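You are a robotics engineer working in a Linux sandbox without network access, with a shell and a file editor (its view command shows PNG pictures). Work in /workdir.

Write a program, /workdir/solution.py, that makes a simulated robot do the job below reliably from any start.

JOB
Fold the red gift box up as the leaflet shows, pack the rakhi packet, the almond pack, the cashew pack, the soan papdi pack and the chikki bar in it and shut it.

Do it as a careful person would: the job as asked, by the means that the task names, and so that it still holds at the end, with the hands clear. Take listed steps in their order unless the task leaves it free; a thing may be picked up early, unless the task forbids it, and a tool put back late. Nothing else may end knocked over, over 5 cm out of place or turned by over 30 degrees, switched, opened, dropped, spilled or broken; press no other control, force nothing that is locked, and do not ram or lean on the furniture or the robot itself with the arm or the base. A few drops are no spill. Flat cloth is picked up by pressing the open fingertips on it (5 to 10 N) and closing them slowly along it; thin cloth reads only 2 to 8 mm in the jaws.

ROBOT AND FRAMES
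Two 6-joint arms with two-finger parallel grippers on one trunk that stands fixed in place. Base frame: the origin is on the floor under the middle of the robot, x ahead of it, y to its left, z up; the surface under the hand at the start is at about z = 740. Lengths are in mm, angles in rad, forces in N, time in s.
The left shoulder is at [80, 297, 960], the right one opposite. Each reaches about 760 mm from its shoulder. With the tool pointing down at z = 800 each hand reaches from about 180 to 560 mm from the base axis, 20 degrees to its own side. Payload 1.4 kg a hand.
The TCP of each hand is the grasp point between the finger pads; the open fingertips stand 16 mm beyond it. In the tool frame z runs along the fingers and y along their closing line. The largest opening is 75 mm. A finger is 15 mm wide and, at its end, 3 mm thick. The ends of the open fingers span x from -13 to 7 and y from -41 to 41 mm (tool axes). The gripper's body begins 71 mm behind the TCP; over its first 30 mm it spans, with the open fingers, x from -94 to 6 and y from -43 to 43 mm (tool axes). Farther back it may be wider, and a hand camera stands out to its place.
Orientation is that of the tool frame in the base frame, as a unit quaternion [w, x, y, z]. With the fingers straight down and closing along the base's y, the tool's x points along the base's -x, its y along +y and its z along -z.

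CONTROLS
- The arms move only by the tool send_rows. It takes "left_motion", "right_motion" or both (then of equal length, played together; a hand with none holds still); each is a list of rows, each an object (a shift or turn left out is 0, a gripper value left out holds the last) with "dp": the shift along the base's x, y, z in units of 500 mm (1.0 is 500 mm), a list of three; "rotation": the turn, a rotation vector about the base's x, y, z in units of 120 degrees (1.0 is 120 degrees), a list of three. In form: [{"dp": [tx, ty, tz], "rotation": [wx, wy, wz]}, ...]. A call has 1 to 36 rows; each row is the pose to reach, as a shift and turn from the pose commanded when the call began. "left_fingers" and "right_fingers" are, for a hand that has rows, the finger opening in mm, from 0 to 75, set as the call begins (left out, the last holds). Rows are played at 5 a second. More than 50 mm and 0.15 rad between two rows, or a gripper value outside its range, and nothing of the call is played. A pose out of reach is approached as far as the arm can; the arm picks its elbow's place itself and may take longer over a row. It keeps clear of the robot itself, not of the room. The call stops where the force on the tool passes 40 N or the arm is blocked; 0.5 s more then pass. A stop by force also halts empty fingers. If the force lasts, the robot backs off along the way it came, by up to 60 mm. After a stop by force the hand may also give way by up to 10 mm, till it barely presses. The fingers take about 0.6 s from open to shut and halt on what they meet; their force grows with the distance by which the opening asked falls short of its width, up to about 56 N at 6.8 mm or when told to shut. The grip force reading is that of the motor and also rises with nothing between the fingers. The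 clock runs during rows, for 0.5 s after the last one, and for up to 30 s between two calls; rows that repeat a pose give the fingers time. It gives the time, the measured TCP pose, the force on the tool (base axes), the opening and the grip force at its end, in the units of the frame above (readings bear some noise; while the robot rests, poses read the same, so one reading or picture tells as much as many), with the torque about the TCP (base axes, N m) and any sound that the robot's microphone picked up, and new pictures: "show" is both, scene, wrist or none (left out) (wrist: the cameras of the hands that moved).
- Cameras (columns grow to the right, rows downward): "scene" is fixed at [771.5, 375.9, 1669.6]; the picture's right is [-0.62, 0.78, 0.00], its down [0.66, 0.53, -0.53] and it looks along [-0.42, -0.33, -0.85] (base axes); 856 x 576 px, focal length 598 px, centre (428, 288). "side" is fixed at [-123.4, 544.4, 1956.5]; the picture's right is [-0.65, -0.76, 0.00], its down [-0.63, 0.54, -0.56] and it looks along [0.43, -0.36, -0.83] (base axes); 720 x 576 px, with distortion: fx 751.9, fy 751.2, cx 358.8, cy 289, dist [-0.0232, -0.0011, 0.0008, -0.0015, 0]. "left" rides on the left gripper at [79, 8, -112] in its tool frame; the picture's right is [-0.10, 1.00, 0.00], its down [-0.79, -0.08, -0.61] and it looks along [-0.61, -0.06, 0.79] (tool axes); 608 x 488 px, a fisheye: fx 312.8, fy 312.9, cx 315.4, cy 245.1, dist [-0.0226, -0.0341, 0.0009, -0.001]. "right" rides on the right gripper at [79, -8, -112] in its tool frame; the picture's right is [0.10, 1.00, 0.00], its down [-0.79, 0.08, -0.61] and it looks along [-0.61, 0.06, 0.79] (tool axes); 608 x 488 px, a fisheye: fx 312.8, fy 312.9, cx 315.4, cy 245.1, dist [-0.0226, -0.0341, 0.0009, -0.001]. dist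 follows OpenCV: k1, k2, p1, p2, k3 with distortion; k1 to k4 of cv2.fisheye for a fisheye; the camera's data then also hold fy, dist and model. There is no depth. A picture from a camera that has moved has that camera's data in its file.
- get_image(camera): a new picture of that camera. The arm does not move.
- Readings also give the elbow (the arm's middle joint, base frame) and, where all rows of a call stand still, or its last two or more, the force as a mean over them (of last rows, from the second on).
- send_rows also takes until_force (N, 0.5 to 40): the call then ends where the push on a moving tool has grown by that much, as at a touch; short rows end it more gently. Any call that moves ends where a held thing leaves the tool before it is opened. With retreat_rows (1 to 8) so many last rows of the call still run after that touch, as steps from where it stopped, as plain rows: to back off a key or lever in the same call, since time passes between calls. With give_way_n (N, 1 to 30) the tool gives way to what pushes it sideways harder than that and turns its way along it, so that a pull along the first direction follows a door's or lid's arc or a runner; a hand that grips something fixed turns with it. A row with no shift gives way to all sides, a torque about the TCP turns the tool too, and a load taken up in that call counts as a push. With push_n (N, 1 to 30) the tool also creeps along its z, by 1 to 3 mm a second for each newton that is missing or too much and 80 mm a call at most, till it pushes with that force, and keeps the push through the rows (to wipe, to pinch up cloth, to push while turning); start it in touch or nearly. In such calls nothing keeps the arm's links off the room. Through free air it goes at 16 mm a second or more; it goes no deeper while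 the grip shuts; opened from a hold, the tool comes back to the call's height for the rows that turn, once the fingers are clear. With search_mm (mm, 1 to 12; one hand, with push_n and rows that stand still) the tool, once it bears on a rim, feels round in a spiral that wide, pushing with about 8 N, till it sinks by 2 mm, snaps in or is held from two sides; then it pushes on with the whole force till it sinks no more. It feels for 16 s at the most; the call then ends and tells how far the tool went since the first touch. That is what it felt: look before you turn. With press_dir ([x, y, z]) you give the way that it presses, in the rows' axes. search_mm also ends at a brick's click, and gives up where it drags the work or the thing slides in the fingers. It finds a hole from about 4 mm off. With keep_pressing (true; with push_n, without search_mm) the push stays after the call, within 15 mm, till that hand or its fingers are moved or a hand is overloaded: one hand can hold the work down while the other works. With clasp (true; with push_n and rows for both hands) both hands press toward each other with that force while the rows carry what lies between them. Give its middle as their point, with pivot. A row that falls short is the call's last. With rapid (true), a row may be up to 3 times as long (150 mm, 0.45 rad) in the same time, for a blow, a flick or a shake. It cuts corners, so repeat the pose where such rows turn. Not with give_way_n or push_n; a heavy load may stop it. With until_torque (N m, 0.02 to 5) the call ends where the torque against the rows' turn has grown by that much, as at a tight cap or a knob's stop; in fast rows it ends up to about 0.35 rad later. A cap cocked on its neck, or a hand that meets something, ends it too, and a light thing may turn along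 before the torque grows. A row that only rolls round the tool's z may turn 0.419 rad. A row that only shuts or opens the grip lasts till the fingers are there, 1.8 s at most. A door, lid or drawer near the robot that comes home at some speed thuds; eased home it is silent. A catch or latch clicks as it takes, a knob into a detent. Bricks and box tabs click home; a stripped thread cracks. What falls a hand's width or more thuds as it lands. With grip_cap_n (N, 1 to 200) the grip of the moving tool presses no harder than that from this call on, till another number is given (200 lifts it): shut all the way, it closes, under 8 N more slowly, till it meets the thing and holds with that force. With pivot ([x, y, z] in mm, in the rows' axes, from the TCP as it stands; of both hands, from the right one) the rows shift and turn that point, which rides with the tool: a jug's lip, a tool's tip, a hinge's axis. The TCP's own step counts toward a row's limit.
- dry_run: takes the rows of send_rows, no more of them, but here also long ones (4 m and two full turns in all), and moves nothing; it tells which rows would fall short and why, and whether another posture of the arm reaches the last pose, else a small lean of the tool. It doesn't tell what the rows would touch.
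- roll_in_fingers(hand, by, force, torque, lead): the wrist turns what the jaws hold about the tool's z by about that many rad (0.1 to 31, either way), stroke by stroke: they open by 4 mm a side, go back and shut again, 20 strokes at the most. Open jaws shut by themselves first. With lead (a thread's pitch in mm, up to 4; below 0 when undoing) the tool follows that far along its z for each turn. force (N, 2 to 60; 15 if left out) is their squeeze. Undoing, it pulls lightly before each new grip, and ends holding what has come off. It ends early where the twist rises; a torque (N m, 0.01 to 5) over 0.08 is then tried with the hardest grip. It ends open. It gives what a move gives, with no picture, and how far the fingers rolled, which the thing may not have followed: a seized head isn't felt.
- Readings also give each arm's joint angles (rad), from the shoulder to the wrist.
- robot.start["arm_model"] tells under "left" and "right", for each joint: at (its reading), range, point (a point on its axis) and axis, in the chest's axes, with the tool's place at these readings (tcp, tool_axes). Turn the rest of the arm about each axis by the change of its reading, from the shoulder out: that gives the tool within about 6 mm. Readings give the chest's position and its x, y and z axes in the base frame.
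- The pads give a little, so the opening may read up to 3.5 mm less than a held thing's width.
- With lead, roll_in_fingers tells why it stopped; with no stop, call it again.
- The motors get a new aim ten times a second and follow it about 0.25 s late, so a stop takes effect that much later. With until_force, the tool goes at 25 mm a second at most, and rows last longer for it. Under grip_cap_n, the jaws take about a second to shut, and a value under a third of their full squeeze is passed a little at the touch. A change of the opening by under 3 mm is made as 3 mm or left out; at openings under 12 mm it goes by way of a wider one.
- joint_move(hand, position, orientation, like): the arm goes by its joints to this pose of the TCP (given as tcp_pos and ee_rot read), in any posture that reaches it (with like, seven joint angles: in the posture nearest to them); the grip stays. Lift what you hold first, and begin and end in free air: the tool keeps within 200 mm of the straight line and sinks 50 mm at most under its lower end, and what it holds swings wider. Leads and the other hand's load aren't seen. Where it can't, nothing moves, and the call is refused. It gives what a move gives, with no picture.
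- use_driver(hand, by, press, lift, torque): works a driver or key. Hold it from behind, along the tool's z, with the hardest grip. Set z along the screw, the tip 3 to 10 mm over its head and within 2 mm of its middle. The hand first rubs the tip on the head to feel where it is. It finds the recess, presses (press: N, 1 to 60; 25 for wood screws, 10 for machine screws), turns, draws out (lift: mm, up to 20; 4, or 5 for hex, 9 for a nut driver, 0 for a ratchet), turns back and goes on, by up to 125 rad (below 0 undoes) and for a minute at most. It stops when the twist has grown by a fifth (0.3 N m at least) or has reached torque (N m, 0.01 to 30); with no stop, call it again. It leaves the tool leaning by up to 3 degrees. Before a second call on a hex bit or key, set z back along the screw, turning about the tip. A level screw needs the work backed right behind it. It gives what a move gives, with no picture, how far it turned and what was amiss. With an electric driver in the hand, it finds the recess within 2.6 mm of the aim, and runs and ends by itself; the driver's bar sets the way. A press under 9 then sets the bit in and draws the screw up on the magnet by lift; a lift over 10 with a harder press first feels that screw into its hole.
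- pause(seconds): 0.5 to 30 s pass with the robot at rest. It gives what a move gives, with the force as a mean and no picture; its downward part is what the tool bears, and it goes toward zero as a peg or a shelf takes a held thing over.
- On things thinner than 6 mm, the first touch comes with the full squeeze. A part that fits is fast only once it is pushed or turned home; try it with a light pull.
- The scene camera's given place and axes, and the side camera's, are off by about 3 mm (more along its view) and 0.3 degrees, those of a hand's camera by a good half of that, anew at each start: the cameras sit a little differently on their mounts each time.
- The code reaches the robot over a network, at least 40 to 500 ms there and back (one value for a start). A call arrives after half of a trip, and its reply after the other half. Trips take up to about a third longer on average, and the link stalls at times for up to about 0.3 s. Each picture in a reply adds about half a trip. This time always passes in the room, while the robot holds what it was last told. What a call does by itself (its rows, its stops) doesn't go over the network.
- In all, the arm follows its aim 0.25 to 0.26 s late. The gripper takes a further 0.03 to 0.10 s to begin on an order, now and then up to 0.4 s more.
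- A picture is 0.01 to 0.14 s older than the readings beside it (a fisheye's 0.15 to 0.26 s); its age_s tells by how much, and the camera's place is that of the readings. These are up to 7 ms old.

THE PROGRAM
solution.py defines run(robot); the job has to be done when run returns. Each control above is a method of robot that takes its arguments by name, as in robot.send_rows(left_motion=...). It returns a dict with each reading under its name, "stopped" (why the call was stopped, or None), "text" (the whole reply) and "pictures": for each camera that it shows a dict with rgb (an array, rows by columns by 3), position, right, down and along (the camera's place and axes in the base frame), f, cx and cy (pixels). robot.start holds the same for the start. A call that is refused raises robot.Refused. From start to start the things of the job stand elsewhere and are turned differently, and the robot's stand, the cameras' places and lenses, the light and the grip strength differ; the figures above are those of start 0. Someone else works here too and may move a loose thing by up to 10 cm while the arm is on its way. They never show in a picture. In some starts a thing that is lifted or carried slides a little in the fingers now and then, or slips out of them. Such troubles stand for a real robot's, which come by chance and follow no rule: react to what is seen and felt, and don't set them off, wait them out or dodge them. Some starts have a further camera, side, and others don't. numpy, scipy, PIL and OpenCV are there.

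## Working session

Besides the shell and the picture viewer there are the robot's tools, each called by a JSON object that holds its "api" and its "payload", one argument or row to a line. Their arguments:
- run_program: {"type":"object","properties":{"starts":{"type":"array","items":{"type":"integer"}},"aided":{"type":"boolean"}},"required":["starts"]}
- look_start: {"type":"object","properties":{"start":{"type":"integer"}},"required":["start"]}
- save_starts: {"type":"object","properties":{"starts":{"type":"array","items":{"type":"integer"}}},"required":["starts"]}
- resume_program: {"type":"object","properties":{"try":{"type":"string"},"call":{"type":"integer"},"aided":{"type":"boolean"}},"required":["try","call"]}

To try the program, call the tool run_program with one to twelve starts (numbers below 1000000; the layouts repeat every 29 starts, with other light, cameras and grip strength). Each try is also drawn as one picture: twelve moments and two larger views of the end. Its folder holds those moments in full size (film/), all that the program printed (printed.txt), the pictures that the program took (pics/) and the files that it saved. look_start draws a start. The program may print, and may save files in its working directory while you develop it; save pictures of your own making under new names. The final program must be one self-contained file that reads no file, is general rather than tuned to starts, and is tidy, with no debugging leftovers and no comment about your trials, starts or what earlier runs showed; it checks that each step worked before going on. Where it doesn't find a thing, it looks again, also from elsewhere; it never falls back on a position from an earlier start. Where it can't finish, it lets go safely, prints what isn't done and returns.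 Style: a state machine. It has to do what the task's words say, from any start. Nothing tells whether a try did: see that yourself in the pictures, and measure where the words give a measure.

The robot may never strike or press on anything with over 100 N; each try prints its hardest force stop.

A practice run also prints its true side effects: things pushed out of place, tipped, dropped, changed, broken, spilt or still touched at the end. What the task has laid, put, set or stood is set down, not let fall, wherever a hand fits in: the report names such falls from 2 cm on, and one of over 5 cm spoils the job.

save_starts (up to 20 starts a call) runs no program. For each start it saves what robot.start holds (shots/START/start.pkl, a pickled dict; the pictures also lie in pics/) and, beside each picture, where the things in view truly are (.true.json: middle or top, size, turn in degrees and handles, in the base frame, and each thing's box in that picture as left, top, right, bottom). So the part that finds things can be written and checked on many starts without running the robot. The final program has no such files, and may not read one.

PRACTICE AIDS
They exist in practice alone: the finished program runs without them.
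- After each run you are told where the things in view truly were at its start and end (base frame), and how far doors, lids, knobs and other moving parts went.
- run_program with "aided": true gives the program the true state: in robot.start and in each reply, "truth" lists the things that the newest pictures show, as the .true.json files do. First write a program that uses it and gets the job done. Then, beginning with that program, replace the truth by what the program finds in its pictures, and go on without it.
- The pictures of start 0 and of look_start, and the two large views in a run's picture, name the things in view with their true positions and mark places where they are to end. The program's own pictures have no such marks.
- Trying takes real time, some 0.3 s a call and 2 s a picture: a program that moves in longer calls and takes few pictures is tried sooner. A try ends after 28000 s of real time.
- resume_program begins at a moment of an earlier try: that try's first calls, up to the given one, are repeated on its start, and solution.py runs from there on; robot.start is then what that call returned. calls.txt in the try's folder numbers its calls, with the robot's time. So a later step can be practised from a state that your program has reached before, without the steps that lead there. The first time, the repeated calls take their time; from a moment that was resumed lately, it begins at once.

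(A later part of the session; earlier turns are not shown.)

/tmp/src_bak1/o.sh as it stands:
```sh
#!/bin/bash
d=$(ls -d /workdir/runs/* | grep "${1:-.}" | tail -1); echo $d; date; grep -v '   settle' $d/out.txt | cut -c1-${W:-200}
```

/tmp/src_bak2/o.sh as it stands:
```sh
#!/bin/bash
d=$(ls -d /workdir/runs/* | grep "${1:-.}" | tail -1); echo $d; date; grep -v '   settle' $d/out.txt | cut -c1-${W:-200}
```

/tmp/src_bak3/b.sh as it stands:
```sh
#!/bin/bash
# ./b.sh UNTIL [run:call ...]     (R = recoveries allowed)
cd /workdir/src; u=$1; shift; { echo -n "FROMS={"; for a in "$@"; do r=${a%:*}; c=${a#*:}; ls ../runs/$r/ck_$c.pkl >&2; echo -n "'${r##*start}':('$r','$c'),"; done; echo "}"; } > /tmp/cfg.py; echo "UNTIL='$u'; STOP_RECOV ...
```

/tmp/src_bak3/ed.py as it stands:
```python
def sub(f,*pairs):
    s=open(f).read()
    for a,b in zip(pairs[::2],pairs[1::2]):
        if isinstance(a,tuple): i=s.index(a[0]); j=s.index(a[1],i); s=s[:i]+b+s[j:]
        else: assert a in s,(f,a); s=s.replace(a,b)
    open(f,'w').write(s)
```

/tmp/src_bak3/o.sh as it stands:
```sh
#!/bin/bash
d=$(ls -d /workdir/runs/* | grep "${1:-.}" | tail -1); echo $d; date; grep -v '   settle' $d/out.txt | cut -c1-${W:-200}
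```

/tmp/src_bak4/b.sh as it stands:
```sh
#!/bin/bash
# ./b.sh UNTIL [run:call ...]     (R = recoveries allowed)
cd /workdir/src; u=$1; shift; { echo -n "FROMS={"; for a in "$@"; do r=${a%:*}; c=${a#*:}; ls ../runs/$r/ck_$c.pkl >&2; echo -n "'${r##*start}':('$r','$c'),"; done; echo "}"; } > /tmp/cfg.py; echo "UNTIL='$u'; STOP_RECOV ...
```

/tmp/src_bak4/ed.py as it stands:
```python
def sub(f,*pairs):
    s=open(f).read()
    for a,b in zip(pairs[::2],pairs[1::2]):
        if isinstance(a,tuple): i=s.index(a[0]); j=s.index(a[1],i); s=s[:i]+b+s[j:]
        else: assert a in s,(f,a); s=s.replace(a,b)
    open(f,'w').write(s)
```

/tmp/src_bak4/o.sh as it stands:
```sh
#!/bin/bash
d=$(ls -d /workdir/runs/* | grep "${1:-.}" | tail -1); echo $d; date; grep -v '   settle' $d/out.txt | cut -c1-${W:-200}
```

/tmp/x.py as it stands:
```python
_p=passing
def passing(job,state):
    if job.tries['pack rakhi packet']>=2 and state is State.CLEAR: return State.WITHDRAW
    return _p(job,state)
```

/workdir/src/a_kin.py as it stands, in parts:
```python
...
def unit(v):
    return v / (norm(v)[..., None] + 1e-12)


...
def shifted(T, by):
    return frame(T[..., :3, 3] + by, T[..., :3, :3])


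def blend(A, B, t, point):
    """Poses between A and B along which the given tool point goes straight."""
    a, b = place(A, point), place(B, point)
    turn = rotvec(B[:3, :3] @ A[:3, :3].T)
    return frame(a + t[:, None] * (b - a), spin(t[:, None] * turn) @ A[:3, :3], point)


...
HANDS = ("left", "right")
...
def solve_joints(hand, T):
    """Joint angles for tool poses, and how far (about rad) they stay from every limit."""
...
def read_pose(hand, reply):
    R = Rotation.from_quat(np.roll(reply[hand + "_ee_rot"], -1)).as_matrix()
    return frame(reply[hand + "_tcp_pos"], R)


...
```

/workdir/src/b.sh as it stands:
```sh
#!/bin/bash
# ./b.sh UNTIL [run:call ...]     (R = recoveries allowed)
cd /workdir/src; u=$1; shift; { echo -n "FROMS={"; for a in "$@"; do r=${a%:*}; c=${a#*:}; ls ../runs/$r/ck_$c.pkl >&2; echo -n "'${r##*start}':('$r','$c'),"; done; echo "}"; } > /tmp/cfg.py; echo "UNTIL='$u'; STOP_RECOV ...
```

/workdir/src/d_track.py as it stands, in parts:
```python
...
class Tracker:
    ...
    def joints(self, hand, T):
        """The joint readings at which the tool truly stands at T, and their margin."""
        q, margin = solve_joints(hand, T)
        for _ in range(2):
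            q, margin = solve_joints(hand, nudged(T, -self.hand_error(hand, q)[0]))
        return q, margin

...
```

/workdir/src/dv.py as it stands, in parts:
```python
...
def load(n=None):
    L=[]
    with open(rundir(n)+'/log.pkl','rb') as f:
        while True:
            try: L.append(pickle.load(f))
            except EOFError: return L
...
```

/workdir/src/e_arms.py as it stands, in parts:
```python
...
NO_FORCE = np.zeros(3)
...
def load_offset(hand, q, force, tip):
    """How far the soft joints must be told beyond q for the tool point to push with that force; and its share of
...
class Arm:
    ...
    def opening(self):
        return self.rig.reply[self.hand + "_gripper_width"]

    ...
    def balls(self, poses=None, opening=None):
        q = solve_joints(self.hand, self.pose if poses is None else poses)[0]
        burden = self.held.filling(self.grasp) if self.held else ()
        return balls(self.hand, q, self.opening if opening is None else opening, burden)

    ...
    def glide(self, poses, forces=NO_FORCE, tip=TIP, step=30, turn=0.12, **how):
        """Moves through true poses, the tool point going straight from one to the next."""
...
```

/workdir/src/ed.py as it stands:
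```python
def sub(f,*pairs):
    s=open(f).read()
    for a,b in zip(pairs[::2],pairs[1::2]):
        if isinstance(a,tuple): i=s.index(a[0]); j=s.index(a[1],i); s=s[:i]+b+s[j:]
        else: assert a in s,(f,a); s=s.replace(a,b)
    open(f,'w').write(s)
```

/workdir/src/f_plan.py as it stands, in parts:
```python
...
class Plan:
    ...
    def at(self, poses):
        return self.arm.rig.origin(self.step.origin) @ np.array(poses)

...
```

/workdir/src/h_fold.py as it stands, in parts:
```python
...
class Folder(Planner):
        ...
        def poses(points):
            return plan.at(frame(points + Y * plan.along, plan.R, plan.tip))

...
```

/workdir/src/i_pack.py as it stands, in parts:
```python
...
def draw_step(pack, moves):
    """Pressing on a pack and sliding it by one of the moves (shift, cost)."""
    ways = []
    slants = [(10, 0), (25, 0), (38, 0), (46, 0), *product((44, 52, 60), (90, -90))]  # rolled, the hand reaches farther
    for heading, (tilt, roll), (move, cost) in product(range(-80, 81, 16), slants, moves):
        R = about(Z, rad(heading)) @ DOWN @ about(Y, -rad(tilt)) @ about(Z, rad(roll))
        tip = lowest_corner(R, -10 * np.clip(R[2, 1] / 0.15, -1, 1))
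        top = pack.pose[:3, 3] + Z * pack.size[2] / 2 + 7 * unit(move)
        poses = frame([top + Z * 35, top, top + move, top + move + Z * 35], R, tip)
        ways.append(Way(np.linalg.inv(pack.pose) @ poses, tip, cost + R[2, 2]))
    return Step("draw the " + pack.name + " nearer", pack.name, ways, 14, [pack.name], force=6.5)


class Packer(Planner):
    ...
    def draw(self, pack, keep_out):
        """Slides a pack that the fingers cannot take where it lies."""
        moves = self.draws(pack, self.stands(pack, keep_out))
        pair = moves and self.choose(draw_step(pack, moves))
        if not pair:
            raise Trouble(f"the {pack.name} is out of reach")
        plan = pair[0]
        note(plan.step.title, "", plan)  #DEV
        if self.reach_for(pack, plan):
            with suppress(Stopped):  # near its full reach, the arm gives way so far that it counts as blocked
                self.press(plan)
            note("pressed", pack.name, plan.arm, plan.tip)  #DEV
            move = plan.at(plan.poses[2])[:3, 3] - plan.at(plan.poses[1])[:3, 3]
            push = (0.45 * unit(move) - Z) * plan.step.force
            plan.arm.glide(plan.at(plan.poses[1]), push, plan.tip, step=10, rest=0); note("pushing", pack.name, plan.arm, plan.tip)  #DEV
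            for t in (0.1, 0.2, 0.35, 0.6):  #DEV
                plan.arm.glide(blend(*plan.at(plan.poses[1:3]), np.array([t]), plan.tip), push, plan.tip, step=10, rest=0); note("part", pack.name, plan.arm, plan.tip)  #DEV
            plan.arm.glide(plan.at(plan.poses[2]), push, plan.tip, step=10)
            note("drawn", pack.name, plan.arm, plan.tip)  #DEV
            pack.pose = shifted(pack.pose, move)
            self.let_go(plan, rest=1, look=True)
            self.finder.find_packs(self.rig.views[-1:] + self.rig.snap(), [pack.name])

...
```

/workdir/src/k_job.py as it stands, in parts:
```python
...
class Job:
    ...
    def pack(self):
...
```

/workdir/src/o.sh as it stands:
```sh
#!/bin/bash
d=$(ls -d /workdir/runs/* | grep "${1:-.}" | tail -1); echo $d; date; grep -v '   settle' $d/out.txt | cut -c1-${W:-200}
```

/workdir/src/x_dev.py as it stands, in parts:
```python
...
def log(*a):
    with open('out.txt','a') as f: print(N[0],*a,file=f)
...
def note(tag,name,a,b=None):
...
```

```bash
cd /workdir/src; sed -i 's/force=6.5)/force=4.5)/' i_pack.py; X=/tmp/x.py ./b.sh END 061_start33:311
```

```text
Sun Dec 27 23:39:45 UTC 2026../runs/061_start33/ck_311.pkl
```

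{"api": "resume_program", "payload": {
  "try": "061_start33",
  "call": 311,
  "aided": true
}}

```text
start 33: the program ran to its end; ended at 729 s after 44 calls; force stops 0; side effects: none; picture: runs/063_start33/film.png
truly, at the start (base frame, mm): red gift box middle [511.0, 121.0, 741.0], turned -166.0 degrees; rakhi packet middle [768.0, 241.0, 748.0], turned -104.0 degrees; red gift box inside top [512.0, 120.0, 743.0], turned -166.0 degrees; almond pack middle [418.0, 408.0, 750.0], turned -21.0 degrees; cashew pack middle [494.0, 289.0, 753.0], turned -11.0 degrees; soan papdi pack middle [623.0, 465.0, 750.0], turned -134.0 degrees; chikki bar middle [558.0, -393.0, 748.0], turned -139.0 degrees; red gift box right back ear middle [414.0, -18.0, 741.0], turned to 0.0 degrees (shut 90.0, open 0.0); red gift box right side middle [387.0, 91.0, 741.0], turned to -0.0 degrees (shut 90.0, open 0.0); red gift box right lid wing middle [451.0, -125.0, 741.0], turned to 0.0 degrees (shut 90.0, open 0.0); red gift box right front ear middle [360.0, 200.0, 742.0], turned to -0.0 degrees (shut 90.0, open 0.0); red gift box back wall middle [538.0, 12.0, 741.0], turned to 0.0 degrees (shut 90.0, open 0.0); red gift box lid middle [564.0, -93.0, 741.0], turned to 0.0 degrees (shut 90.0, open 0.0); red gift box front wall middle [484.0, 231.0, 741.0], turned to -0.0 degrees (shut 90.0, open 0.0); red gift box lid flap middle [589.0, -194.0, 741.0], turned to 0.0 degrees (shut 90.0, open 0.0); red gift box wall top middle [477.0, 260.0, 741.0], turned to 0.0 degrees (shut 90.0, open 0.0)
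truly, at the end (base frame, mm): red gift box middle [400.0, 44.0, 741.0], turned -179.0 degrees; rakhi packet middle [770.0, 241.0, 748.0], turned -104.0 degrees; red gift box inside top [400.0, 43.0, 743.0], turned -179.0 degrees; almond pack middle [418.0, 408.0, 750.0], turned -21.0 degrees; cashew pack middle [471.0, 489.0, 750.0], turned 0.0 degrees; soan papdi pack middle [623.0, 465.0, 750.0], turned -134.0 degrees; chikki bar middle [558.0, -393.0, 748.0], turned -139.0 degrees; red gift box lid flap middle [405.0, -248.0, 824.0], turned to 77.2 degrees (shut 90.0, open 0.0); red gift box right lid wing middle [308.0, -171.0, 800.0], turned to 93.1 degrees (shut 90.0, open 0.0); red gift box lid middle [404.0, -171.0, 780.0], turned to -1.4 degrees (shut 90.0, open 0.0); red gift box wall top middle [399.0, 128.0, 795.0], turned to 80.1 degrees (shut 90.0, open 0.0); red gift box front wall middle [399.0, 131.0, 768.0], turned to 89.5 degrees (shut 90.0, open 0.0); red gift box left lid wing middle [499.0, -167.0, 800.0], turned to 94.8 degrees (shut 90.0, open 0.0); red gift box inner wall middle [399.0, 124.0, 770.0], turned to 99.0 degrees (shut 90.0, open 0.0); red gift box right back ear middle [329.0, -41.0, 768.0], turned to 88.7 degrees (shut 90.0, open 0.0); red gift box back wall middle [402.0, -68.0, 749.0], turned to 17.3 degrees (shut 90.0, open 0.0)
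truly, parts that move: red gift box right back ear turns from 90 (shut) to 0 (open) degrees: 0 at the start, 0 to 88.7 on the way, 88.7 at the end; red gift box right side turns from 90 (shut) to 0 (open) degrees: -0 at the start, -0 to 89.5 on the way, 89.5 at the end; red gift box right lid wing turns from 90 (shut) to 0 (open) degrees: 0 at the start, 0 to 93.1 on the way, 93.1 at the end; red gift box right front ear turns from 90 (shut) to 0 (open) degrees: -0 at the start, -0 to 89.6 on the way, 89.6 at the end; red gift box back wall turns from 90 (shut) to 0 (open) degrees: 0 at the start, 0 to 17.3 on the way, 17.3 at the end; red gift box lid turns from 90 (shut) to 0 (open) degrees: 0 at the start, -1.4 to 0 on the way, -1.4 at the end; red gift box front wall turns from 90 (shut) to 0 (open) degrees: -0 at the start, -0 to 89.5 on the way, 89.5 at the end; red gift box lid flap turns from 90 (shut) to 0 (open) degrees: 0 at the start, 0 to 77.2 on the way, 77.2 at the end
Trouble: stopped in row 1 (left hand): the arm was blocked (hand on something outside); the commanded pose is now the measured one
Trouble: stopped in row 1 (left hand): the arm was blocked (hand on something outside); the commanded pose is now the measured one
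Not done: shutting the lid, packing the rakhi packet, packing the almond pack, packing the cashew pack, packing the soan papdi pack, packing the chikki bar
```

```bash
cd /workdir/src; W=215 ./o.sh start33 | grep -v " see \|confirm" | sed 's/\[400.0, 44.0, 741.0\] -179.0//' | head -30
```

```text
/workdir/runs/063_start33
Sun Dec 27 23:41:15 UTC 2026
311 CK BACK [400.  41.] -179 front=89 top=89 inner=90 back=17 flap=78 side+=89 fore+=90 aft+=88 wing+=93 side-=88 fore-=89 aft-=86 wing-=94
311 t=651 DRAW THE RAKHI PACKET NEARER  left score -4.40 at [-356. -196.   35.] z [0.76, -0.22, -0.62] x [0.3, 1.0, -0.0] 
314   seen [-0.4  9.4 44.6] aim [-2.1  6.2 43.5] w 14.5 g 0.2 F [-1.  2.  1.] tr 6 0.01   err [-1.3  0.8  0.5] -2 tilt 0
318   press left 4.5 [-4.   0.6  7.8]
318   pressed [-0.8  8.6  5.1] aim [0.7 7.  8.5] w 14.0 g 0.0 F [-1.  4.  8.] tr 78 0.18   err [-1.3  0.8  0.5] -2 tilt 0
319 STOP stopped in row 1 (left hand): the arm was blocked (hand on something outside); the commanded pose is now the measured one []
319   trail [[102.17, 0.26]]
319 TROUBLE stopped in row 1 (left hand): the arm was blocked (hand on something outside); the commanded pose is now the measured one
319 CK PACK [401.  41.] -179 front=88 top=89 inner=90 back=17 flap=78 side+=89 fore+=90 aft+=88 wing+=93 side-=88 fore-=89 aft-=86 wing-=94
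323 resync left [ -5.1   1.  -15.3]
327 resync right [ 0.  -0.1 -0. ]
332 find_pack rakhi packet [768.3 239.7 747.8] 0.66 0.48
332 find_pack soan papdi pack [625.  464.3 749. ] 0.57 0.55
332 find_pack chikki bar [ 557.8 -395.1  747.8] 0.65 0.54
332 find_pack almond pack [418.  406.6 749. ] 0.59 0.58
332 find_pack cashew pack [471.8 487.4 749.5] 0.65 0.57
332 CK PACK [400.  42.] -179 front=88 top=90 inner=91 back=17 flap=77 side+=89 fore+=90 aft+=87 wing+=93 side-=88 fore-=89 aft-=84 wing-=94
332 t=685 DRAW THE RAKHI PACKET NEARER  left score -4.56 at [-358. -196.   34.] z [0.76, -0.22, -0.62] x [0.3, 1.0, -0.0] 
335   seen [ 3.3 10.8 53.4] aim [ 2.1  9.5 45. ] w 14.5 g 0.1 F [-1.  3.  1.] tr 13 0.02   err [ 1.4 -3.4 -1.8] -1 tilt 0
339   press left 4.5 [-1.9 -0.7  6.5]
339   pressed [1.  9.4 6.9] aim [0.7 7.  8.5] w 14.0 g 0.1 F [-1.  2.  6.] tr 83 0.19   err [ 0.4 -3.4 -1.8] -1 tilt 0
340 STOP stopped in row 1 (left hand): the arm was blocked (hand on something outside); the commanded pose is now the measured one []
340   trail [[106.92, 0.27]]
340 TROUBLE stopped in row 1 (left hand): the arm was blocked (hand on something outside); the commanded pose is now the measured one
340 CK PACK [401.  42.] -179 front=88 top=90 inner=91 back=17 flap=77 side+=89 fore+=90 aft+=87 wing+=93 side-=88 fore-=89 aft-=84 wing-=94
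344 resync left [ -5.2   1.1 -13.4]
348 resync right [ 0.  0. -0.]
353 find_pack rakhi packet [770.4 238.9 747.8] 0.7 0.52
```

```bash
cd /workdir/src; cat > /tmp/e.py <<'E'
from ed import sub
sub('i_pack.py',('''            with suppress(Stopped):  # near its full''','''            note("drawn"'''),'''            arm, (down, end) = plan.arm, plan.at(plan.poses[1:3])
            move = end[:3, 3] - down[:3, 3]
            push = 0.45 * unit(move) - Z
            strain = load_offset(arm.hand, self.tracker.joints(arm.hand, down)[0], push, plan.tip)[1]
            push *= min(6, 0.6 / strain)  # an arm that gives way any further counts as blocked
            log("push", push, strain)  #DEV
            arm.glide([shifted(down, Z * 10), down, down], [NO_FORCE, NO_FORCE, Z * push[2]], plan.tip, 12, rest=0)
            note("pressed", pack.name, arm, plan.tip)  #DEV
            for t in (0.1, 0.2, 0.35, 0.6):  #DEV
                arm.glide(blend(down, end, np.array([t]), plan.tip), push, plan.tip, step=10, rest=0); note("part", pack.name, plan.arm, plan.tip)  #DEV
            arm.glide([blend(down, end, np.array([0.1]), plan.tip)[0], end][1:], push, plan.tip, step=10)
''','force=4.5)','force=4)',
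'''    for heading, (tilt, roll), (move, cost) in product(range(-80, 81, 16), slants, moves):''',
'''    for heading, (tilt, roll), (move, cost), ahead in product(range(-80, 81, 16), slants, moves, (-7, 0, 7)):''',
'+ 7 * unit(move)','+ ahead * unit(move)','cost + R[2, 2]))','cost + R[2, 2] + ahead / 8))')
E
./pp /tmp/e.py; X=/tmp/x.py ./b.sh END 061_start33:311
```

```text
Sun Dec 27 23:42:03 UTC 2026../runs/061_start33/ck_311.pkl
```

{"api": "resume_program", "payload": {
  "try": "061_start33",
  "call": 311,
  "aided": true
}}

```text
start 33: the program ran to its end; ended at 700 s after 32 calls; force stops 0; side effects: none; picture: runs/064_start33/film.png
truly, at the start (base frame, mm): red gift box middle [511.0, 121.0, 741.0], turned -166.0 degrees; rakhi packet middle [768.0, 241.0, 748.0], turned -104.0 degrees; red gift box inside top [512.0, 120.0, 743.0], turned -166.0 degrees; almond pack middle [418.0, 408.0, 750.0], turned -21.0 degrees; cashew pack middle [494.0, 289.0, 753.0], turned -11.0 degrees; soan papdi pack middle [623.0, 465.0, 750.0], turned -134.0 degrees; chikki bar middle [558.0, -393.0, 748.0], turned -139.0 degrees; red gift box right back ear middle [414.0, -18.0, 741.0], turned to 0.0 degrees (shut 90.0, open 0.0); red gift box right side middle [387.0, 91.0, 741.0], turned to -0.0 degrees (shut 90.0, open 0.0); red gift box right lid wing middle [451.0, -125.0, 741.0], turned to 0.0 degrees (shut 90.0, open 0.0); red gift box right front ear middle [360.0, 200.0, 742.0], turned to -0.0 degrees (shut 90.0, open 0.0); red gift box back wall middle [538.0, 12.0, 741.0], turned to 0.0 degrees (shut 90.0, open 0.0); red gift box lid middle [564.0, -93.0, 741.0], turned to 0.0 degrees (shut 90.0, open 0.0); red gift box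 front wall middle [484.0, 231.0, 741.0], turned to -0.0 degrees (shut 90.0, open 0.0); red gift box lid flap middle [589.0, -194.0, 741.0], turned to 0.0 degrees (shut 90.0, open 0.0); red gift box wall top middle [477.0, 260.0, 741.0], turned to 0.0 degrees (shut 90.0, open 0.0)
truly, at the end (base frame, mm): red gift box middle [400.0, 44.0, 741.0], turned -179.0 degrees; rakhi packet middle [563.0, 313.0, 748.0], turned -106.0 degrees; red gift box inside top [400.0, 43.0, 743.0], turned -179.0 degrees; almond pack middle [418.0, 408.0, 750.0], turned -21.0 degrees; cashew pack middle [471.0, 489.0, 750.0], turned 0.0 degrees; soan papdi pack middle [623.0, 465.0, 750.0], turned -134.0 degrees; chikki bar middle [558.0, -393.0, 748.0], turned -139.0 degrees; red gift box lid flap middle [405.0, -248.0, 824.0], turned to 77.2 degrees (shut 90.0, open 0.0); red gift box right lid wing middle [308.0, -171.0, 800.0], turned to 93.1 degrees (shut 90.0, open 0.0); red gift box lid middle [404.0, -171.0, 780.0], turned to -1.4 degrees (shut 90.0, open 0.0); red gift box wall top middle [399.0, 128.0, 795.0], turned to 80.1 degrees (shut 90.0, open 0.0); red gift box front wall middle [399.0, 131.0, 768.0], turned to 89.5 degrees (shut 90.0, open 0.0); red gift box inner wall middle [399.0, 124.0, 770.0], turned to 99.0 degrees (shut 90.0, open 0.0); red gift box left lid wing middle [499.0, -167.0, 800.0], turned to 94.8 degrees (shut 90.0, open 0.0); red gift box right back ear middle [329.0, -41.0, 768.0], turned to 88.7 degrees (shut 90.0, open 0.0); red gift box right side middle [299.0, 43.0, 768.0], turned to 89.5 degrees (shut 90.0, open 0.0)
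truly, parts that move: red gift box right back ear turns from 90 (shut) to 0 (open) degrees: 0 at the start, 0 to 88.7 on the way, 88.7 at the end; red gift box right side turns from 90 (shut) to 0 (open) degrees: -0 at the start, -0 to 89.5 on the way, 89.5 at the end; red gift box right lid wing turns from 90 (shut) to 0 (open) degrees: 0 at the start, 0 to 93.1 on the way, 93.1 at the end; red gift box right front ear turns from 90 (shut) to 0 (open) degrees: -0 at the start, -0 to -0 on the way, -0 at the end; red gift box back wall turns from 90 (shut) to 0 (open) degrees: 0 at the start, 0 to 17.3 on the way, 17.3 at the end; red gift box lid turns from 90 (shut) to 0 (open) degrees: 0 at the start, -1.4 to 0 on the way, -1.4 at the end; red gift box front wall turns from 90 (shut) to 0 (open) degrees: -0 at the start, -0 to 89.5 on the way, 89.5 at the end; red gift box lid flap turns from 90 (shut) to 0 (open) degrees: 0 at the start, 0 to 77.2 on the way, 77.2 at the end
Not done: shutting the lid, packing the rakhi packet, packing the almond pack, packing the cashew pack, packing the soan papdi pack, packing the chikki bar
```

```bash
cd /workdir/src; W=215 ./o.sh start33 | grep -v " see \|confirm" | sed 's/\[400.0, 44.0, 741.0\] -179.0//' | head -30
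```

```text
/workdir/runs/064_start33
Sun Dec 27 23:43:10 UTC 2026
311 CK BACK [400.  41.] -179 front=89 top=89 inner=90 back=17 flap=78 side+=89 fore+=90 aft+=88 wing+=93 side-=88 fore-=89 aft-=86 wing-=94
311 t=651 DRAW THE RAKHI PACKET NEARER  left score -3.62 at [-367. -192.   34.] z [0.83, -0.24, -0.5] x [0.3, 1.0, -0.0] 
314   seen [-5.3 -5.4 45. ] aim [-4.7 -7.4 42.7] w 14.5 g 0.2 F [-0. -1.  1.] tr 11 0.01   err [-0.8  2.1  1.2] -0 tilt 0
316 push [-1.7  0.6 -4. ] 0.15114748148213875
317   pressed [-1.8 -5.5  4.8] aim [-0.7 -7.   8.5] w 14.0 g 0.0 F [-1.  4.  6.] tr 71 0.17   err [-0.8  2.1  1.2] -0 tilt 0
318   part [-0.8  2.6  5.9] aim [0.5 5.  8.5] w 14.0 g 0.0 F [ 0. -6.  2.] tr 70 0.20   err [5.2 0.1 1.2] -0 tilt 0
319   part [ 0.  13.8  5.9] aim [ 1.7 16.9  8.5] w 14.0 g 0.1 F [ 0. -6.  3.] tr 69 0.19   err [15.2 -3.9  1.2] 1 tilt 0
320   part [ 1.7 31.   5.7] aim [ 3.6 34.8  8.5] w 14.0 g 0.0 F [ 0. -6.  3.] tr 67 0.19   err [30.2 -8.9  1.2] 1 tilt 0
321   part [ 4.8 61.2  5.1] aim [ 6.6 64.7  8.5] w 14.0 g 0.0 F [ 0. -5.  3.] tr 64 0.18   err [ 57.2 -18.9   1.2] 2 tilt 0
322   drawn [ 10.1 110.3   4.9] aim [ 11.5 112.4   8.5] w 14.0 g 0.2 F [ 0. -4.  2.] tr 59 0.18   err [101.2 -34.9   1.2] 3 tilt 0
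325 find_pack rakhi packet [663.1 280.7 748.5] 0.59 0.47
325 CK PACK [401.  41.] -179 front=88 top=89 inner=90 back=17 flap=78 side+=89 fore+=90 aft+=88 wing+=92 side-=88 fore-=89 aft-=86 wing-=94
325 t=670 DRAW THE RAKHI PACKET NEARER  left score 1.30 at [-268. -234.   33.] z [0.59, -0.17, -0.79] x [-0.8, 0.2, -0.6] 
328   seen [-0.7 -3.2 44.9] aim [ 0.1 -3.9 44.3] w 14.5 g 0.1 F [-3.  4.  0.] tr 6 0.01   err [ 0.9  1.3 -0.2] 0 tilt 0
329 push [-2.3  0.8 -5.5] 0.10849986127583211
330   pressed [-2.4 -2.9  5.8] aim [-0.3 -7.   8.5] w 14.5 g 0.1 F [-1. -0.  7.] tr 57 0.14   err [ 0.9  1.3 -0.2] 0 tilt 0
331   part [0.9 5.3 6.2] aim [0.2 5.  8.5] w 14.5 g 0.8 F [ 0. -7.  5.] tr 69 0.21   err [ 5.9 -0.7 -0.2] 0 tilt 0
332   part [ 0.7 16.3  6.3] aim [ 0.8 17.   8.5] w 14.5 g 0.1 F [ 1. -7.  5.] tr 67 0.21   err [15.9 -3.7 -0.2] 0 tilt 0
333   part [ 0.8 35.   6.1] aim [ 1.7 35.   8.5] w 14.5 g 0.0 F [ 1. -5.  5.] tr 65 0.20   err [30.9 -8.7 -0.2] 0 tilt 0
334   part [ 1.1 66.   6.4] aim [ 3.1 64.9  8.5] w 14.5 g 0.0 F [ 1. -6.  4.] tr 62 0.19   err [ 58.9 -17.7  -0.2] -1 tilt 0
335   drawn [  3.  115.7   5.5] aim [  5.4 112.9   8.5] w 14.5 g 0.1 F [ 0. -3.  5.] tr 57 0.19   err [101.9 -33.7  -0.2] -1 tilt 0
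338 find_pack rakhi packet [563.8 312.  748.5] 0.78 0.5
343 END PACK t 699.4 {'find the box': 1, 'look': 1, 'move the cashew pack aside': 1, 'slide the carton within reach': 0, 'pry up the inner': 1, 'pry up the wing+': 1, 'pry up the side+': 1, 'fold the side+': 1, 'pry
```

```bash
cd /workdir/src; cat > /tmp/e.py <<'E'
from ed import sub
sub('i_pack.py',('''            log("push", push, strain)''','''            arm.glide([shifted(down'''),'',('''            note("pressed"''','''            note("drawn"'''),'''            arm.glide(end, push, plan.tip, step=10)
''','(-7, 0, 7)','(-10, -3, 6)')
E
./pp /tmp/e.py; sed -n '/def draw(self/,/def put_aside/p' i_pack.py; cd ../runs; n=$(grep -n "PICK UP THE RAKHI" 061_start52/out.txt | tail -1 | cut -d: -f1); tail -n +$((n)) 061_start52/out.txt | grep -v "settle\| see \|scan" | cut -c1-190 | head -64
```

```text
    def draw(self, pack, keep_out):
        """Slides a pack that the fingers cannot take where it lies."""
        moves = self.draws(pack, self.stands(pack, keep_out))
        pair = moves and self.choose(draw_step(pack, moves))
        if not pair:
            raise Trouble(f"the {pack.name} is out of reach")
        plan = pair[0]
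        note(plan.step.title, "", plan)  #DEV
        if self.reach_for(pack, plan):
            arm, (down, end) = plan.arm, plan.at(plan.poses[1:3])
            move = end[:3, 3] - down[:3, 3]
            push = 0.45 * unit(move) - Z
            strain = load_offset(arm.hand, self.tracker.joints(arm.hand, down)[0], push, plan.tip)[1]
            push *= min(6, 0.6 / strain)  # an arm that gives way any further counts as blocked
            arm.glide([shifted(down, Z * 10), down, down], [NO_FORCE, NO_FORCE, Z * push[2]], plan.tip, 12, rest=0)
            arm.glide(end, push, plan.tip, step=10)
            note("drawn", pack.name, plan.arm, plan.tip)  #DEV
            pack.pose = shifted(pack.pose, move)
            self.let_go(plan, rest=1, look=True)
            self.finder.find_packs(self.rig.views[-1:] + self.rig.snap(), [pack.name])

    def put_aside(self, pack, keep_out):
337 t=756 PICK UP THE RAKHI PACKET  left score 1.74 at [ -25. -304.   21.] z [0.17, 0.0, -0.98] x [-1.0, -0.0, -0.2] 
337 t=756 SET DOWN THE RAKHI PACKET  left score 1.58 at [ 6. 40. 23.] z [0.17, 0.01, -0.98] x [-1.0, -0.0, -0.2] 
338   confirm rakhi packet [ 0.   0.8 -1.2] 0.58
338   seen [ 8.  -0.4 36.2] aim [ 7.4  1.6 36.5] w 63.5 g 0.0 F [ 2. -1. -1.] tr 2 0.00  [387.0, 47.0, 741.0] -178.0 err [-0.1  0.4  0. ] 1 tilt 0
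341   grip [ 8.8 -2.6 -7. ] aim [ 6.5  0.  -5. ] w 39.1 g 13.5 F [1. 1. 1.] tr 3 0.01  [387.0, 47.0, 741.0] -178.0 err [ 0.9 -1.6  0. ] 1 tilt 0
343 STOP None ['left hand out of reach, approached as far as the arm can: row 11 (row 11: the arm would meet the other arm; short by 17.0 mm and 0.0 rad)']
343   trail [[14.21, 0.01]]
345 STOP None ['left hand out of reach, approached as far as the arm can: row 1 (row 1: the arm would meet the other arm; short by 9.0 mm and 0.017 rad)']
345   trail [[22.97, 0.02]]
346 STOP None ['left hand out of reach, approached as far as the arm can: row 1 (row 1: the arm would meet the other arm; short by 8.0 mm and 0.017 rad)']
346   trail [[31.64, 0.03]]
346   held fit [-1.6 -0.8 -1.7] 0.73 true [-0.8  1.6 -3.3] 0
350   down [12.9 37.6  2.9] aim [ 9.5 40.   6.3] w 39.1 g 13.1 F [1. 0. 4.] tr 37 0.04  [387.0, 47.0, 741.0] -178.0 
352 STOP None ['left hand out of reach, approached as far as the arm can: row 2 (row 2: the arm would meet the other arm; short by 8.0 mm and 0.0 rad)']
352   trail [[65.8, 0.02]]
352   confirm rakhi packet [-1.3  1.3  0.8] 0.76
352 PLACED rakhi packet [385.4   5.9 752. ] off [-1.3  1.4  0.8] seat [ 4.3 38.6 12. ] err [ 1.4 -3.1  1. ] -0 tilt 0
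352 CK PACK [389.  45.] -178 front=88 top=89 inner=90 back=19 lid=-2 flap=78 side+=89 fore+=90 aft+=89 wing+=94 side-=88 fore-=89 aft-=87 wing-=98
352 t=785 PICK UP THE ALMOND PACK  left score 1.72 at [ -21. -420.   20.] z [0.12, 0.13, -0.98] x [-0.7, -0.7, -0.2] 
352 t=785 SET DOWN THE ALMOND PACK  left score 1.40 at [-38. -28.  23.] z [0.17, 0.01, -0.98] x [-1.0, -0.0, -0.2] 
353 STOP None ['left hand out of reach, approached as far as the arm can: row 1 (row 1: the arm would meet the other arm; short by 14.0 mm and 0.0 rad)']
353   trail [[92.43, 0.02]]
354 STOP None ['left hand out of reach, approached as far as the arm can: row 1 (row 1: the arm would meet the other arm; short by 14.0 mm and 0.0 rad)']
354   trail [[120.6, 0.02]]
355 STOP None ['left hand out of reach, approached as far as the arm can: row 1 (row 1: the arm would meet the other arm; short by 16.0 mm and 0.0 rad)']
355   trail [[140.38, 0.01]]
356 STOP None ['left hand out of reach, approached as far as the arm can: row 1 (row 1: the arm would meet the other arm; short by 14.0 mm and 0.0 rad)']
356   trail [[168.84, 0.01]]
357 STOP stopped in row 12 (left hand): the force on the tool passed its limit at 40 N (the readings are from after the stop); the commanded pose is now the measured one []
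357   trail [[210.76, 0.35]]
357 TROUBLE stopped in row 12 (left hand): the force on the tool passed its limit at 40 N (the readings are from after the stop); the commanded pose is now the measured one
357 CK PACK [389.  45.] -178 front=88 top=89 inner=90 back=19 lid=-2 flap=78 side+=89 fore+=90 aft+=89 wing+=94 side-=88 fore-=89 aft-=87 wing-=98
361 resync left [-1.3  1.7 -5.4]
365 resync right [ 0.  -0.2  0.1]
370 find_carton [2, 776, 144]
370 find_pack soan papdi pack [675.2 281.3 749.8] 0.53 0.57
370 find_pack chikki bar [ 608.  -351.4  747.8] 0.73 0.53
370 find_pack almond pack [400.  467.3 749.8] 0.68 0.66
370 find_pack cashew pack [553.  384.3 748.2] 0.37 0.37
370 CK PACK [472. 255.] -156 front=88 top=89 inner=90 back=18 flap=76 side+=89 fore+=90 aft+=89 wing+=93 side-=88 fore-=89 aft-=85 wing-=97
370 t=818 PICK UP THE CASHEW PACK  left score 1.00 at [-124.  -81.   19.] z [0.12, 0.32, -0.94] x [-0.3, -0.9, -0.3] 
370 t=818 SET DOWN THE CASHEW PACK  left score 1.32 at [-129. -155.   21.] z [0.34, 0.0, -0.94] x [-0.9, 0.0, -0.3] 
371   confirm cashew pack [  3.2 -18.1   0.8] 0.42
373   confirm cashew pack [  8.  -13.9   0. ] 0.41
373 find_pack cashew pack [569.3 378.8 750.2] 0.6 0.52
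373   seen [ 9.8 13.7 32.5] aim [10.1 15.2 31.1] w 74.0 g 0.1 F [-1. -0. -1.] tr 5 0.01  [471.0, 257.0, 741.0] -156.0 err [1.3 0.8 0.2] -0 tilt 0
373 CK PACK [472. 255.] -156 front=88 top=89 inner=90 back=18 flap=76 side+=89 fore+=90 aft+=89 wing+=93 side-=88 fore-=89 aft-=85 wing-=97
373 t=829 DRAW THE CASHEW PACK NEARER  left score 0.91 at [-138.  -79.   37.] z [0.36, 0.22, -0.91] x [-0.8, -0.5, -0.4] 
374   confirm cashew pack [-11.4 -12.8  -1.2] 0.54
374   seen [ 11.4 -17.8  46.3] aim [ 11.9 -16.7  46.5] w 14.2 g 0.1 F [-1. -2. -1.] tr 4 0.01  [471.0, 257.0, 741.0] -156.0 err [-10.1 -12.   -1. ] 0 tilt 0
374 CK PACK [472. 255.] -156 front=88 top=89 inner=90 back=18 flap=76 side+=89 fore+=90 aft+=89 wing+=93 side-=88 fore-=89 aft-=85 wing-=97
374 t=834 PICK UP THE CASHEW PACK  left score 0.32 at [-124.  -68.   19.] z [0.09, -0.15, -0.98] x [-0.5, 0.8, -0.2] 
374 t=834 SET DOWN THE CASHEW PACK  left score 1.28 at [ -86. -150.   20.] z [0.12, 0.12, -0.98] x [-0.7, -0.7, -0.2] 
375   confirm cashew pack [12.8 12.6  0.5] 0.57
375   seen [ 4.7 18.4 36.9] aim [ 2.4 18.7 33. ] w 74.0 g 0.0 F [-0.  3. -0.] tr 8 0.01  [471.0, 257.0, 741.0] -156.0 err [ 2.7  0.6 -0.5] -0 tilt 0
375 CK PACK [472. 256.] -156 front=88 top=88 inner=90 back=18 flap=76 side+=89 fore+=90 aft+=89 wing+=93 side-=88 fore-=88 aft-=85 wing-=97
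375 t=840 DRAW THE CASHEW PACK NEARER  left score 0.95 at [-140.  -79.   37.] z [0.28, -0.31, -0.91] x [-0.6, 0.7, -0.4] 
376   confirm cashew pack [-2.7  0.   0. ] 0.55
376   seen [ 4.6 -4.7 48.1] aim [ 4.7 -3.2 46.3] w 14.0 g 0.1 F [-0.  5.  0.] tr 9 0.02  [475.0, 262.0, 741.0] -157.0 err [ 0.   0.6 -0.5] 0 tilt 0
379   press left 4.5 [4.4 2.8 5.7]
380   drawn [97.8 -1.2  9. ] aim [92.  -1.2 10. ] w 14.0 g 0.1 F [-2. -3.  2.] tr 20 0.05  [475.0, 261.0, 741.0] -157.0 err [ 38.  -74.4  -0.5] 0 tilt 0
383 find_pack cashew pack [530.7 452.2 750.2] 0.69 0.57
383 CK PACK [477. 260.] -157 front=88 top=88 inner=90 back=18 flap=76 side+=89 fore+=90 aft+=89 wing+=93 side-=88 fore-=88 aft-=85 wing-=97
383 t=853 SLIDE THE CARTON  left score 1.90 at [102.   0.  29.] z [0.02, 0.01, -1.0] x [-0.4, 0.9, 0.0] 
```

```bash
cd /workdir/runs; grep -h -A1 "STOP None" 0[3-6]*/out.txt | grep -v '^--' | sed 's/.*approached as far as the arm can://' | paste - - | cut -c1-250 | awk '{k=$0; gsub(/[0-9.]+/,"N",k); if (c[k]++<3) print}' | head -30; cd ../src; cat > /tmp/q.py <<'E'
from dv import *
L=load('61_52')
for d in L:
    if d['n'] in (342,343,344,345,346): print(d['n'],d['time_s'],d['left_tcp_pos'],d['right_tcp_pos'],d['left_elbow'],d['right_elbow'],[l for l in d['text'].split('\n') if 'reach' in l or 'row' in l])
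E
./pp /tmp/q.py
```

```text
 row 7 (row 7: the arm would meet the other arm; short by 23.0 mm and 0.0 rad)']	316   trail [[68.96, 0.24]]
 row 2 (row 2: the arm would meet the other arm; short by 3.0 mm and 0.0 rad)']	195   trail [[70.07, 0.02]]
 row 1 (row 1: the arm would meet the other arm; short by 7.0 mm and 0.017 rad)']	272   trail [[71.44, 0.03]]
 row 6 (row 6: joint 4 at its end (1 is at the shoulder); short by 19.0 mm and 0.122 rad)']	331   trail [[83.56, 0.24]]
 row 8 (row 8: joint 4 at its end (1 is at the shoulder); short by 15.0 mm and 0.0 rad)']	340   trail [[64.64, 0.2]]
 row 1 (row 1: joint 4 at its end (1 is at the shoulder); short by 15.0 mm and 0.0 rad)']	369   trail [[35.38, 0.14]]
 row 10 (row 10: the arm can't take that pose from this posture; short by 11.0 mm and 0.07 rad)"]	234   trail [[134.89, 0.49]]
 row 1 (row 1: the arm can't take that pose from this posture; short by 14.0 mm and 0.035 rad)"]	235   trail [[120.82, 0.54]]
 row 1 (row 1: the arm would meet the robot's body; short by 10.0 mm and 0.035 rad)"]	90   trail [[66.03, 0.21]]
 row 1 (row 1: the arm can't take that pose from this posture; short by 0.0 mm and 0.052 rad)"]	393   trail [[23.45, 0.06]]
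342 770.4 [403.5, 351.2, 800.3] [463.5, -158.0, 934.5] [212.9, 319.9, 1187.1] [166.1, -252.1, 1206.0] []
343 773.4 [388.4, 22.8, 836.7] [463.6, -158.0, 934.7] [215.8, 173.0, 1152.1] [166.1, -252.1, 1206.0] ['left hand out of reach, approached as far as the arm can: row 11 (row 11: the arm would meet the other arm; short by 17.0 mm and 0.0 rad)']
344 774.6 [388.4, 22.6, 836.7] [463.6, -158.0, 934.8] [215.8, 173.0, 1152.1] [166.1, -252.1, 1206.0] []
345 775.9 [388.4, 22.6, 836.7] [463.7, -158.0, 934.9] [215.8, 173.0, 1152.1] [166.1, -252.1, 1206.0] ['left hand out of reach, approached as far as the arm can: row 1 (row 1: the arm would meet the other arm; short by 9.0 mm and 0.017 rad)']
346 776.9 [388.5, 22.6, 836.7] [463.7, -158.0, 934.9] [215.8, 173.0, 1152.1] [166.1, -252.1, 1206.0] ['left hand out of reach, approached as far as the arm can: row 1 (row 1: the arm would meet the other arm; short by 8.0 mm and 0.017 rad)']
```

```bash
cd /workdir/src; cat > /tmp/q.py <<'E'
from dv import *
import re
from scipy.spatial.distance import cdist
for f in sorted(glob.glob('/workdir/runs/0[4-6]*/out.txt')):
    ns=[int(l.split()[0]) for l in open(f) if 'meet the other arm' in l and 'STOP' in l]
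    if not ns: continue
    r=f.split('/')[3]; L=load(r.replace('_start','_'))
    for d in L:
        if d['n'] in ns[:2]:
            B={h:balls(h,solve_joints(h,read_pose(h,d))[0],d[h+'_gripper_width']) for h in HANDS}
            G=cdist(B['left'][0],B['right'][0])-B['left'][1][:,None]-B['right'][1]
            i,j=np.unravel_index(G.argmin(),G.shape); print(r,d['n'],round(G.min()),i,j,len(G),B['left'][0][i],B['right'][0][j],d['left_contact_force'],d['right_contact_force'],[l[-70:] for l in d['text'].split('\n') if 'reach' in l], [l[:5] for l in d['text'].split('\n') if 'reach' in l])
E
./pp /tmp/q.py
```

```text
044_start31 316 -4 32 18 53 [416.2  92.2 901.7] [415.6  64.9 894.6] [-2.6, 1.5, 25.5] [-0.4, -0.8, -2.3] ['row 7: the arm would meet the other arm; short by 23.0 mm and 0.0 rad)'] ['right']
044_start33 195 10 41 41 53 [485.6  81.8 930.2] [475.9   4.7 934.2] [-3.4, 2.5, 5.7] [-0.7, -1.9, 8.7] ['(row 2: the arm would meet the other arm; short by 3.0 mm and 0.0 rad)'] ['right']
044_start33 272 8 41 41 53 [455.7  83.6 936.8] [457.2   7.9 937.3] [-2.6, -0.4, 12.1] [-2.6, -2.1, 13.9] ['ow 1: the arm would meet the other arm; short by 7.0 mm and 0.017 rad)'] ['right']
044_start36 224 20 42 41 53 [451.3  96.9 961.6] [445.6   3.4 956.9] [-0.4, 1.1, -0.1] [0.4, -0.5, -0.8] ['w 2: the arm would meet the other arm; short by 20.0 mm and 0.052 rad)'] ['right']
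044_start36 325 -8 23 34 53 [444.8   7.3 851.1] [442.9 -13.2 842.9] [-2.4, 2.8, 0.8] [-2.3, -2.4, 19.3] ['w 7: the arm would meet the other arm; short by 12.0 mm and 0.035 rad)'] ['left ']
044_start37 215 16 41 41 53 [462.1  79.6 929. ] [427.1   8.9 956.6] [0.1, 0.9, -0.4] [-0.6, -0.9, -0.8] ['w 2: the arm would meet the other arm; short by 18.0 mm and 0.052 rad)'] ['right']
045_start31 279 18 32 27 53 [424.8  91.7 898.9] [405.3  35.6 889. ] [-0.8, 1.9, 26.9] [0.4, -1.0, -1.6] ['ow 2: the arm would meet the other arm; short by 6.0 mm and 0.017 rad)'] ['right']
045_start31 318 19 32 25 53 [423.1  70.3 861.9] [426.8  23.5 840.6] [-2.2, 3.2, 3.2] [0.9, 0.9, -1.8] ['row 5: the arm would meet the other arm; short by 11.0 mm and 0.0 rad)'] ['right']
046_start49 266 17 24 35 53 [450.5 -47.2 880. ] [ 458.5 -115.2  887.4] [1.8, -0.5, -1.7] [2.6, 1.2, -0.1] ['ow 4: the arm would meet the other arm; short by 7.0 mm and 0.017 rad)'] ['left ']
049_start31 282 23 32 41 53 [442.2  72.7 932.1] [426.9  -3.4 942.7] [-1.0, 0.1, -1.3] [-0.9, -0.6, 15.3] ['w 1: the arm would meet the other arm; short by 20.0 mm and 0.052 rad)'] ['right']
054_start40 235 -9 35 24 53 [ 433.9   86.2 1004.5] [ 436.4   43.8 1010.2] [2.1, 0.1, 0.0] [-3.0, -0.9, -0.2] ['row 3: the arm would meet the other arm; short by 29.0 mm and 0.0 rad)'] ['right']
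054_start40 241 -6 19 24 53 [365.2  84.4 931.4] [378.1  73.  929.6] [-1.9, 8.6, 1.5] [6.1, -11.8, -0.9] ['w 8: the arm would meet the other arm; short by 26.0 mm and 0.122 rad)'] ['right']
056_start36 322 9 41 39 53 [ 417.2 -176.   942.1] [ 456.  -180.8  888.7] [-0.2, 0.8, 19.8] [4.0, -0.8, 0.5] ['ow 9: the arm would meet the other arm; short by 4.0 mm and 0.017 rad)'] ['right']
056_start36 323 9 41 39 53 [ 417.2 -176.   942.1] [ 456.  -180.8  888.7] [-0.2, -0.5, 20.8] [4.2, 0.4, -0.1] ['w 1: the arm would meet the other arm; short by 10.0 mm and 0.017 rad)'] ['right']
061_start52 343 20 41 25 53 [ 452.1  -18.2 1012.1] [ 458.3  -82.8 1003. ] [-2.7, 3.0, -0.1] [0.2, 0.1, 0.1] ['ow 11: the arm would meet the other arm; short by 17.0 mm and 0.0 rad)'] ['left ']
061_start52 345 20 41 25 53 [ 452.1  -18.1 1012.2] [ 458.4  -82.8 1003.2] [-1.8, 1.5, -0.3] [0.6, 1.1, -1.2] ['ow 1: the arm would meet the other arm; short by 9.0 mm and 0.017 rad)'] ['left ']
```

```bash
cd /workdir/runs; grep -B3 -A3 "STOP None" 061_start50/out.txt 061_start56/out.txt 05[6-9]*/out.txt | grep -v settle | cut -c1-250 | sed 's/approached as far as the arm can//' | head -40
```

```text
061_start50/out.txt-87   land [ 63.4 -58.8  -5.1] aim [ 59.2 -58.   -1.4] w 72.5 g 0.0 F [-2.  0. 10.] tr 20 0.06  [393.0, 20.0, 741.0] 180.0 
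061_start50/out.txt-89   seat [ 59.2 -59.4  -7. ] aim [ 56.7 -59.   -5.1] w 60.7 g 1.5 F [-3. -0. 24.] tr 50 0.13  [391.0, 21.0, 741.0] -180.0 
061_start50/out.txt:90 STOP None ["left hand out of reach, : row 1 (row 1: the arm would meet the robot's body; short by 10.0 mm and 0.035 rad)"]
061_start50/out.txt-90   trail [[66.03, 0.21]]
061_start50/out.txt-91   nip [ 60.3 -60.2  -7.6] aim [ 58.5 -59.4  -7. ] w 59.5 g 9.7 F [-1.  0. 26.] tr 66 0.21  [391.0, 21.0, 741.0] -180.0 
061_start50/out.txt-92   lean 12 [ -2.9 -59.9  -4.7] aim [ -0.3 -59.2  -5.1] w 59.0 g 14.8 F [ 2.  1. 25.] tr 54 0.15 side+=11 [391.0, 21.0, 741.0] -180.0 
--
061_start56/out.txt-392   down [-31.4 -24.9  30.5] aim [-32.1 -26.2  26.3] w 54.7 g 13.2 F [ 0. -1.  5.] tr 22 0.06  [387.0, 48.0, 741.0] -178.0 
061_start56/out.txt:393 STOP None ["left hand out of reach, : row 1 (row 1: the arm can't take that pose from this posture; short by 0.0 mm and 0.052 rad)"]
061_start56/out.txt-393   trail [[23.45, 0.06]]
061_start56/out.txt-394 see left 90/114  [-0.8 -1.5] 0.0 
061_start56/out.txt-394   confirm soan papdi pack [10.1 -2.7  2. ] 0.71
--
056_start36/out.txt-320   hook [ 40.4 -24.3  -5.5] aim [ 43.2 -22.   -1.3] w 74.9 g 2.0 F [ 9. -0.  1.] tr 40 0.16 wing-=10 [397.0, -7.0, 742.0] -175.0 
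056_start36/out.txt-321   sweep [  0.7 -25.2  32.7] aim [  0.7 -22.   32.5] w 74.9 g 2.0 F [5. 0. 2.] tr 36 0.14 wing-=86 [397.0, -7.0, 742.0] -175.0 
056_start36/out.txt:322 STOP None ['right hand out of reach, : row 9 (row 9: the arm would meet the other arm; short by 4.0 mm and 0.017 rad)']
056_start36/out.txt-322   trail [[36.2, 0.05]]
056_start36/out.txt-322   sweep [-45.2 -23.5  10.4] aim [-31.9 -22.    6.1] w 74.6 g 1.0 F [ 4. -1.  1.] tr 36 0.05 wing-=162 [397.0, -7.0, 742.0] -175.0 
056_start36/out.txt:323 STOP None ['right hand out of reach, : row 1 (row 1: the arm would meet the other arm; short by 10.0 mm and 0.017 rad)']
056_start36/out.txt-323   trail [[56.28, 0.1]]
056_start36/out.txt-323   more [-45.2 -23.5  10.4] aim [-31.9 -22.    3.1] w 74.9 g 1.5 F [ 4.  0. -0.] tr 56 0.10 wing-=162 [397.0, -7.0, 742.0] -175.0 
056_start36/out.txt-326 see right 53/82 LOW [0.5 3. ] 0.1 wing-=97/88
```

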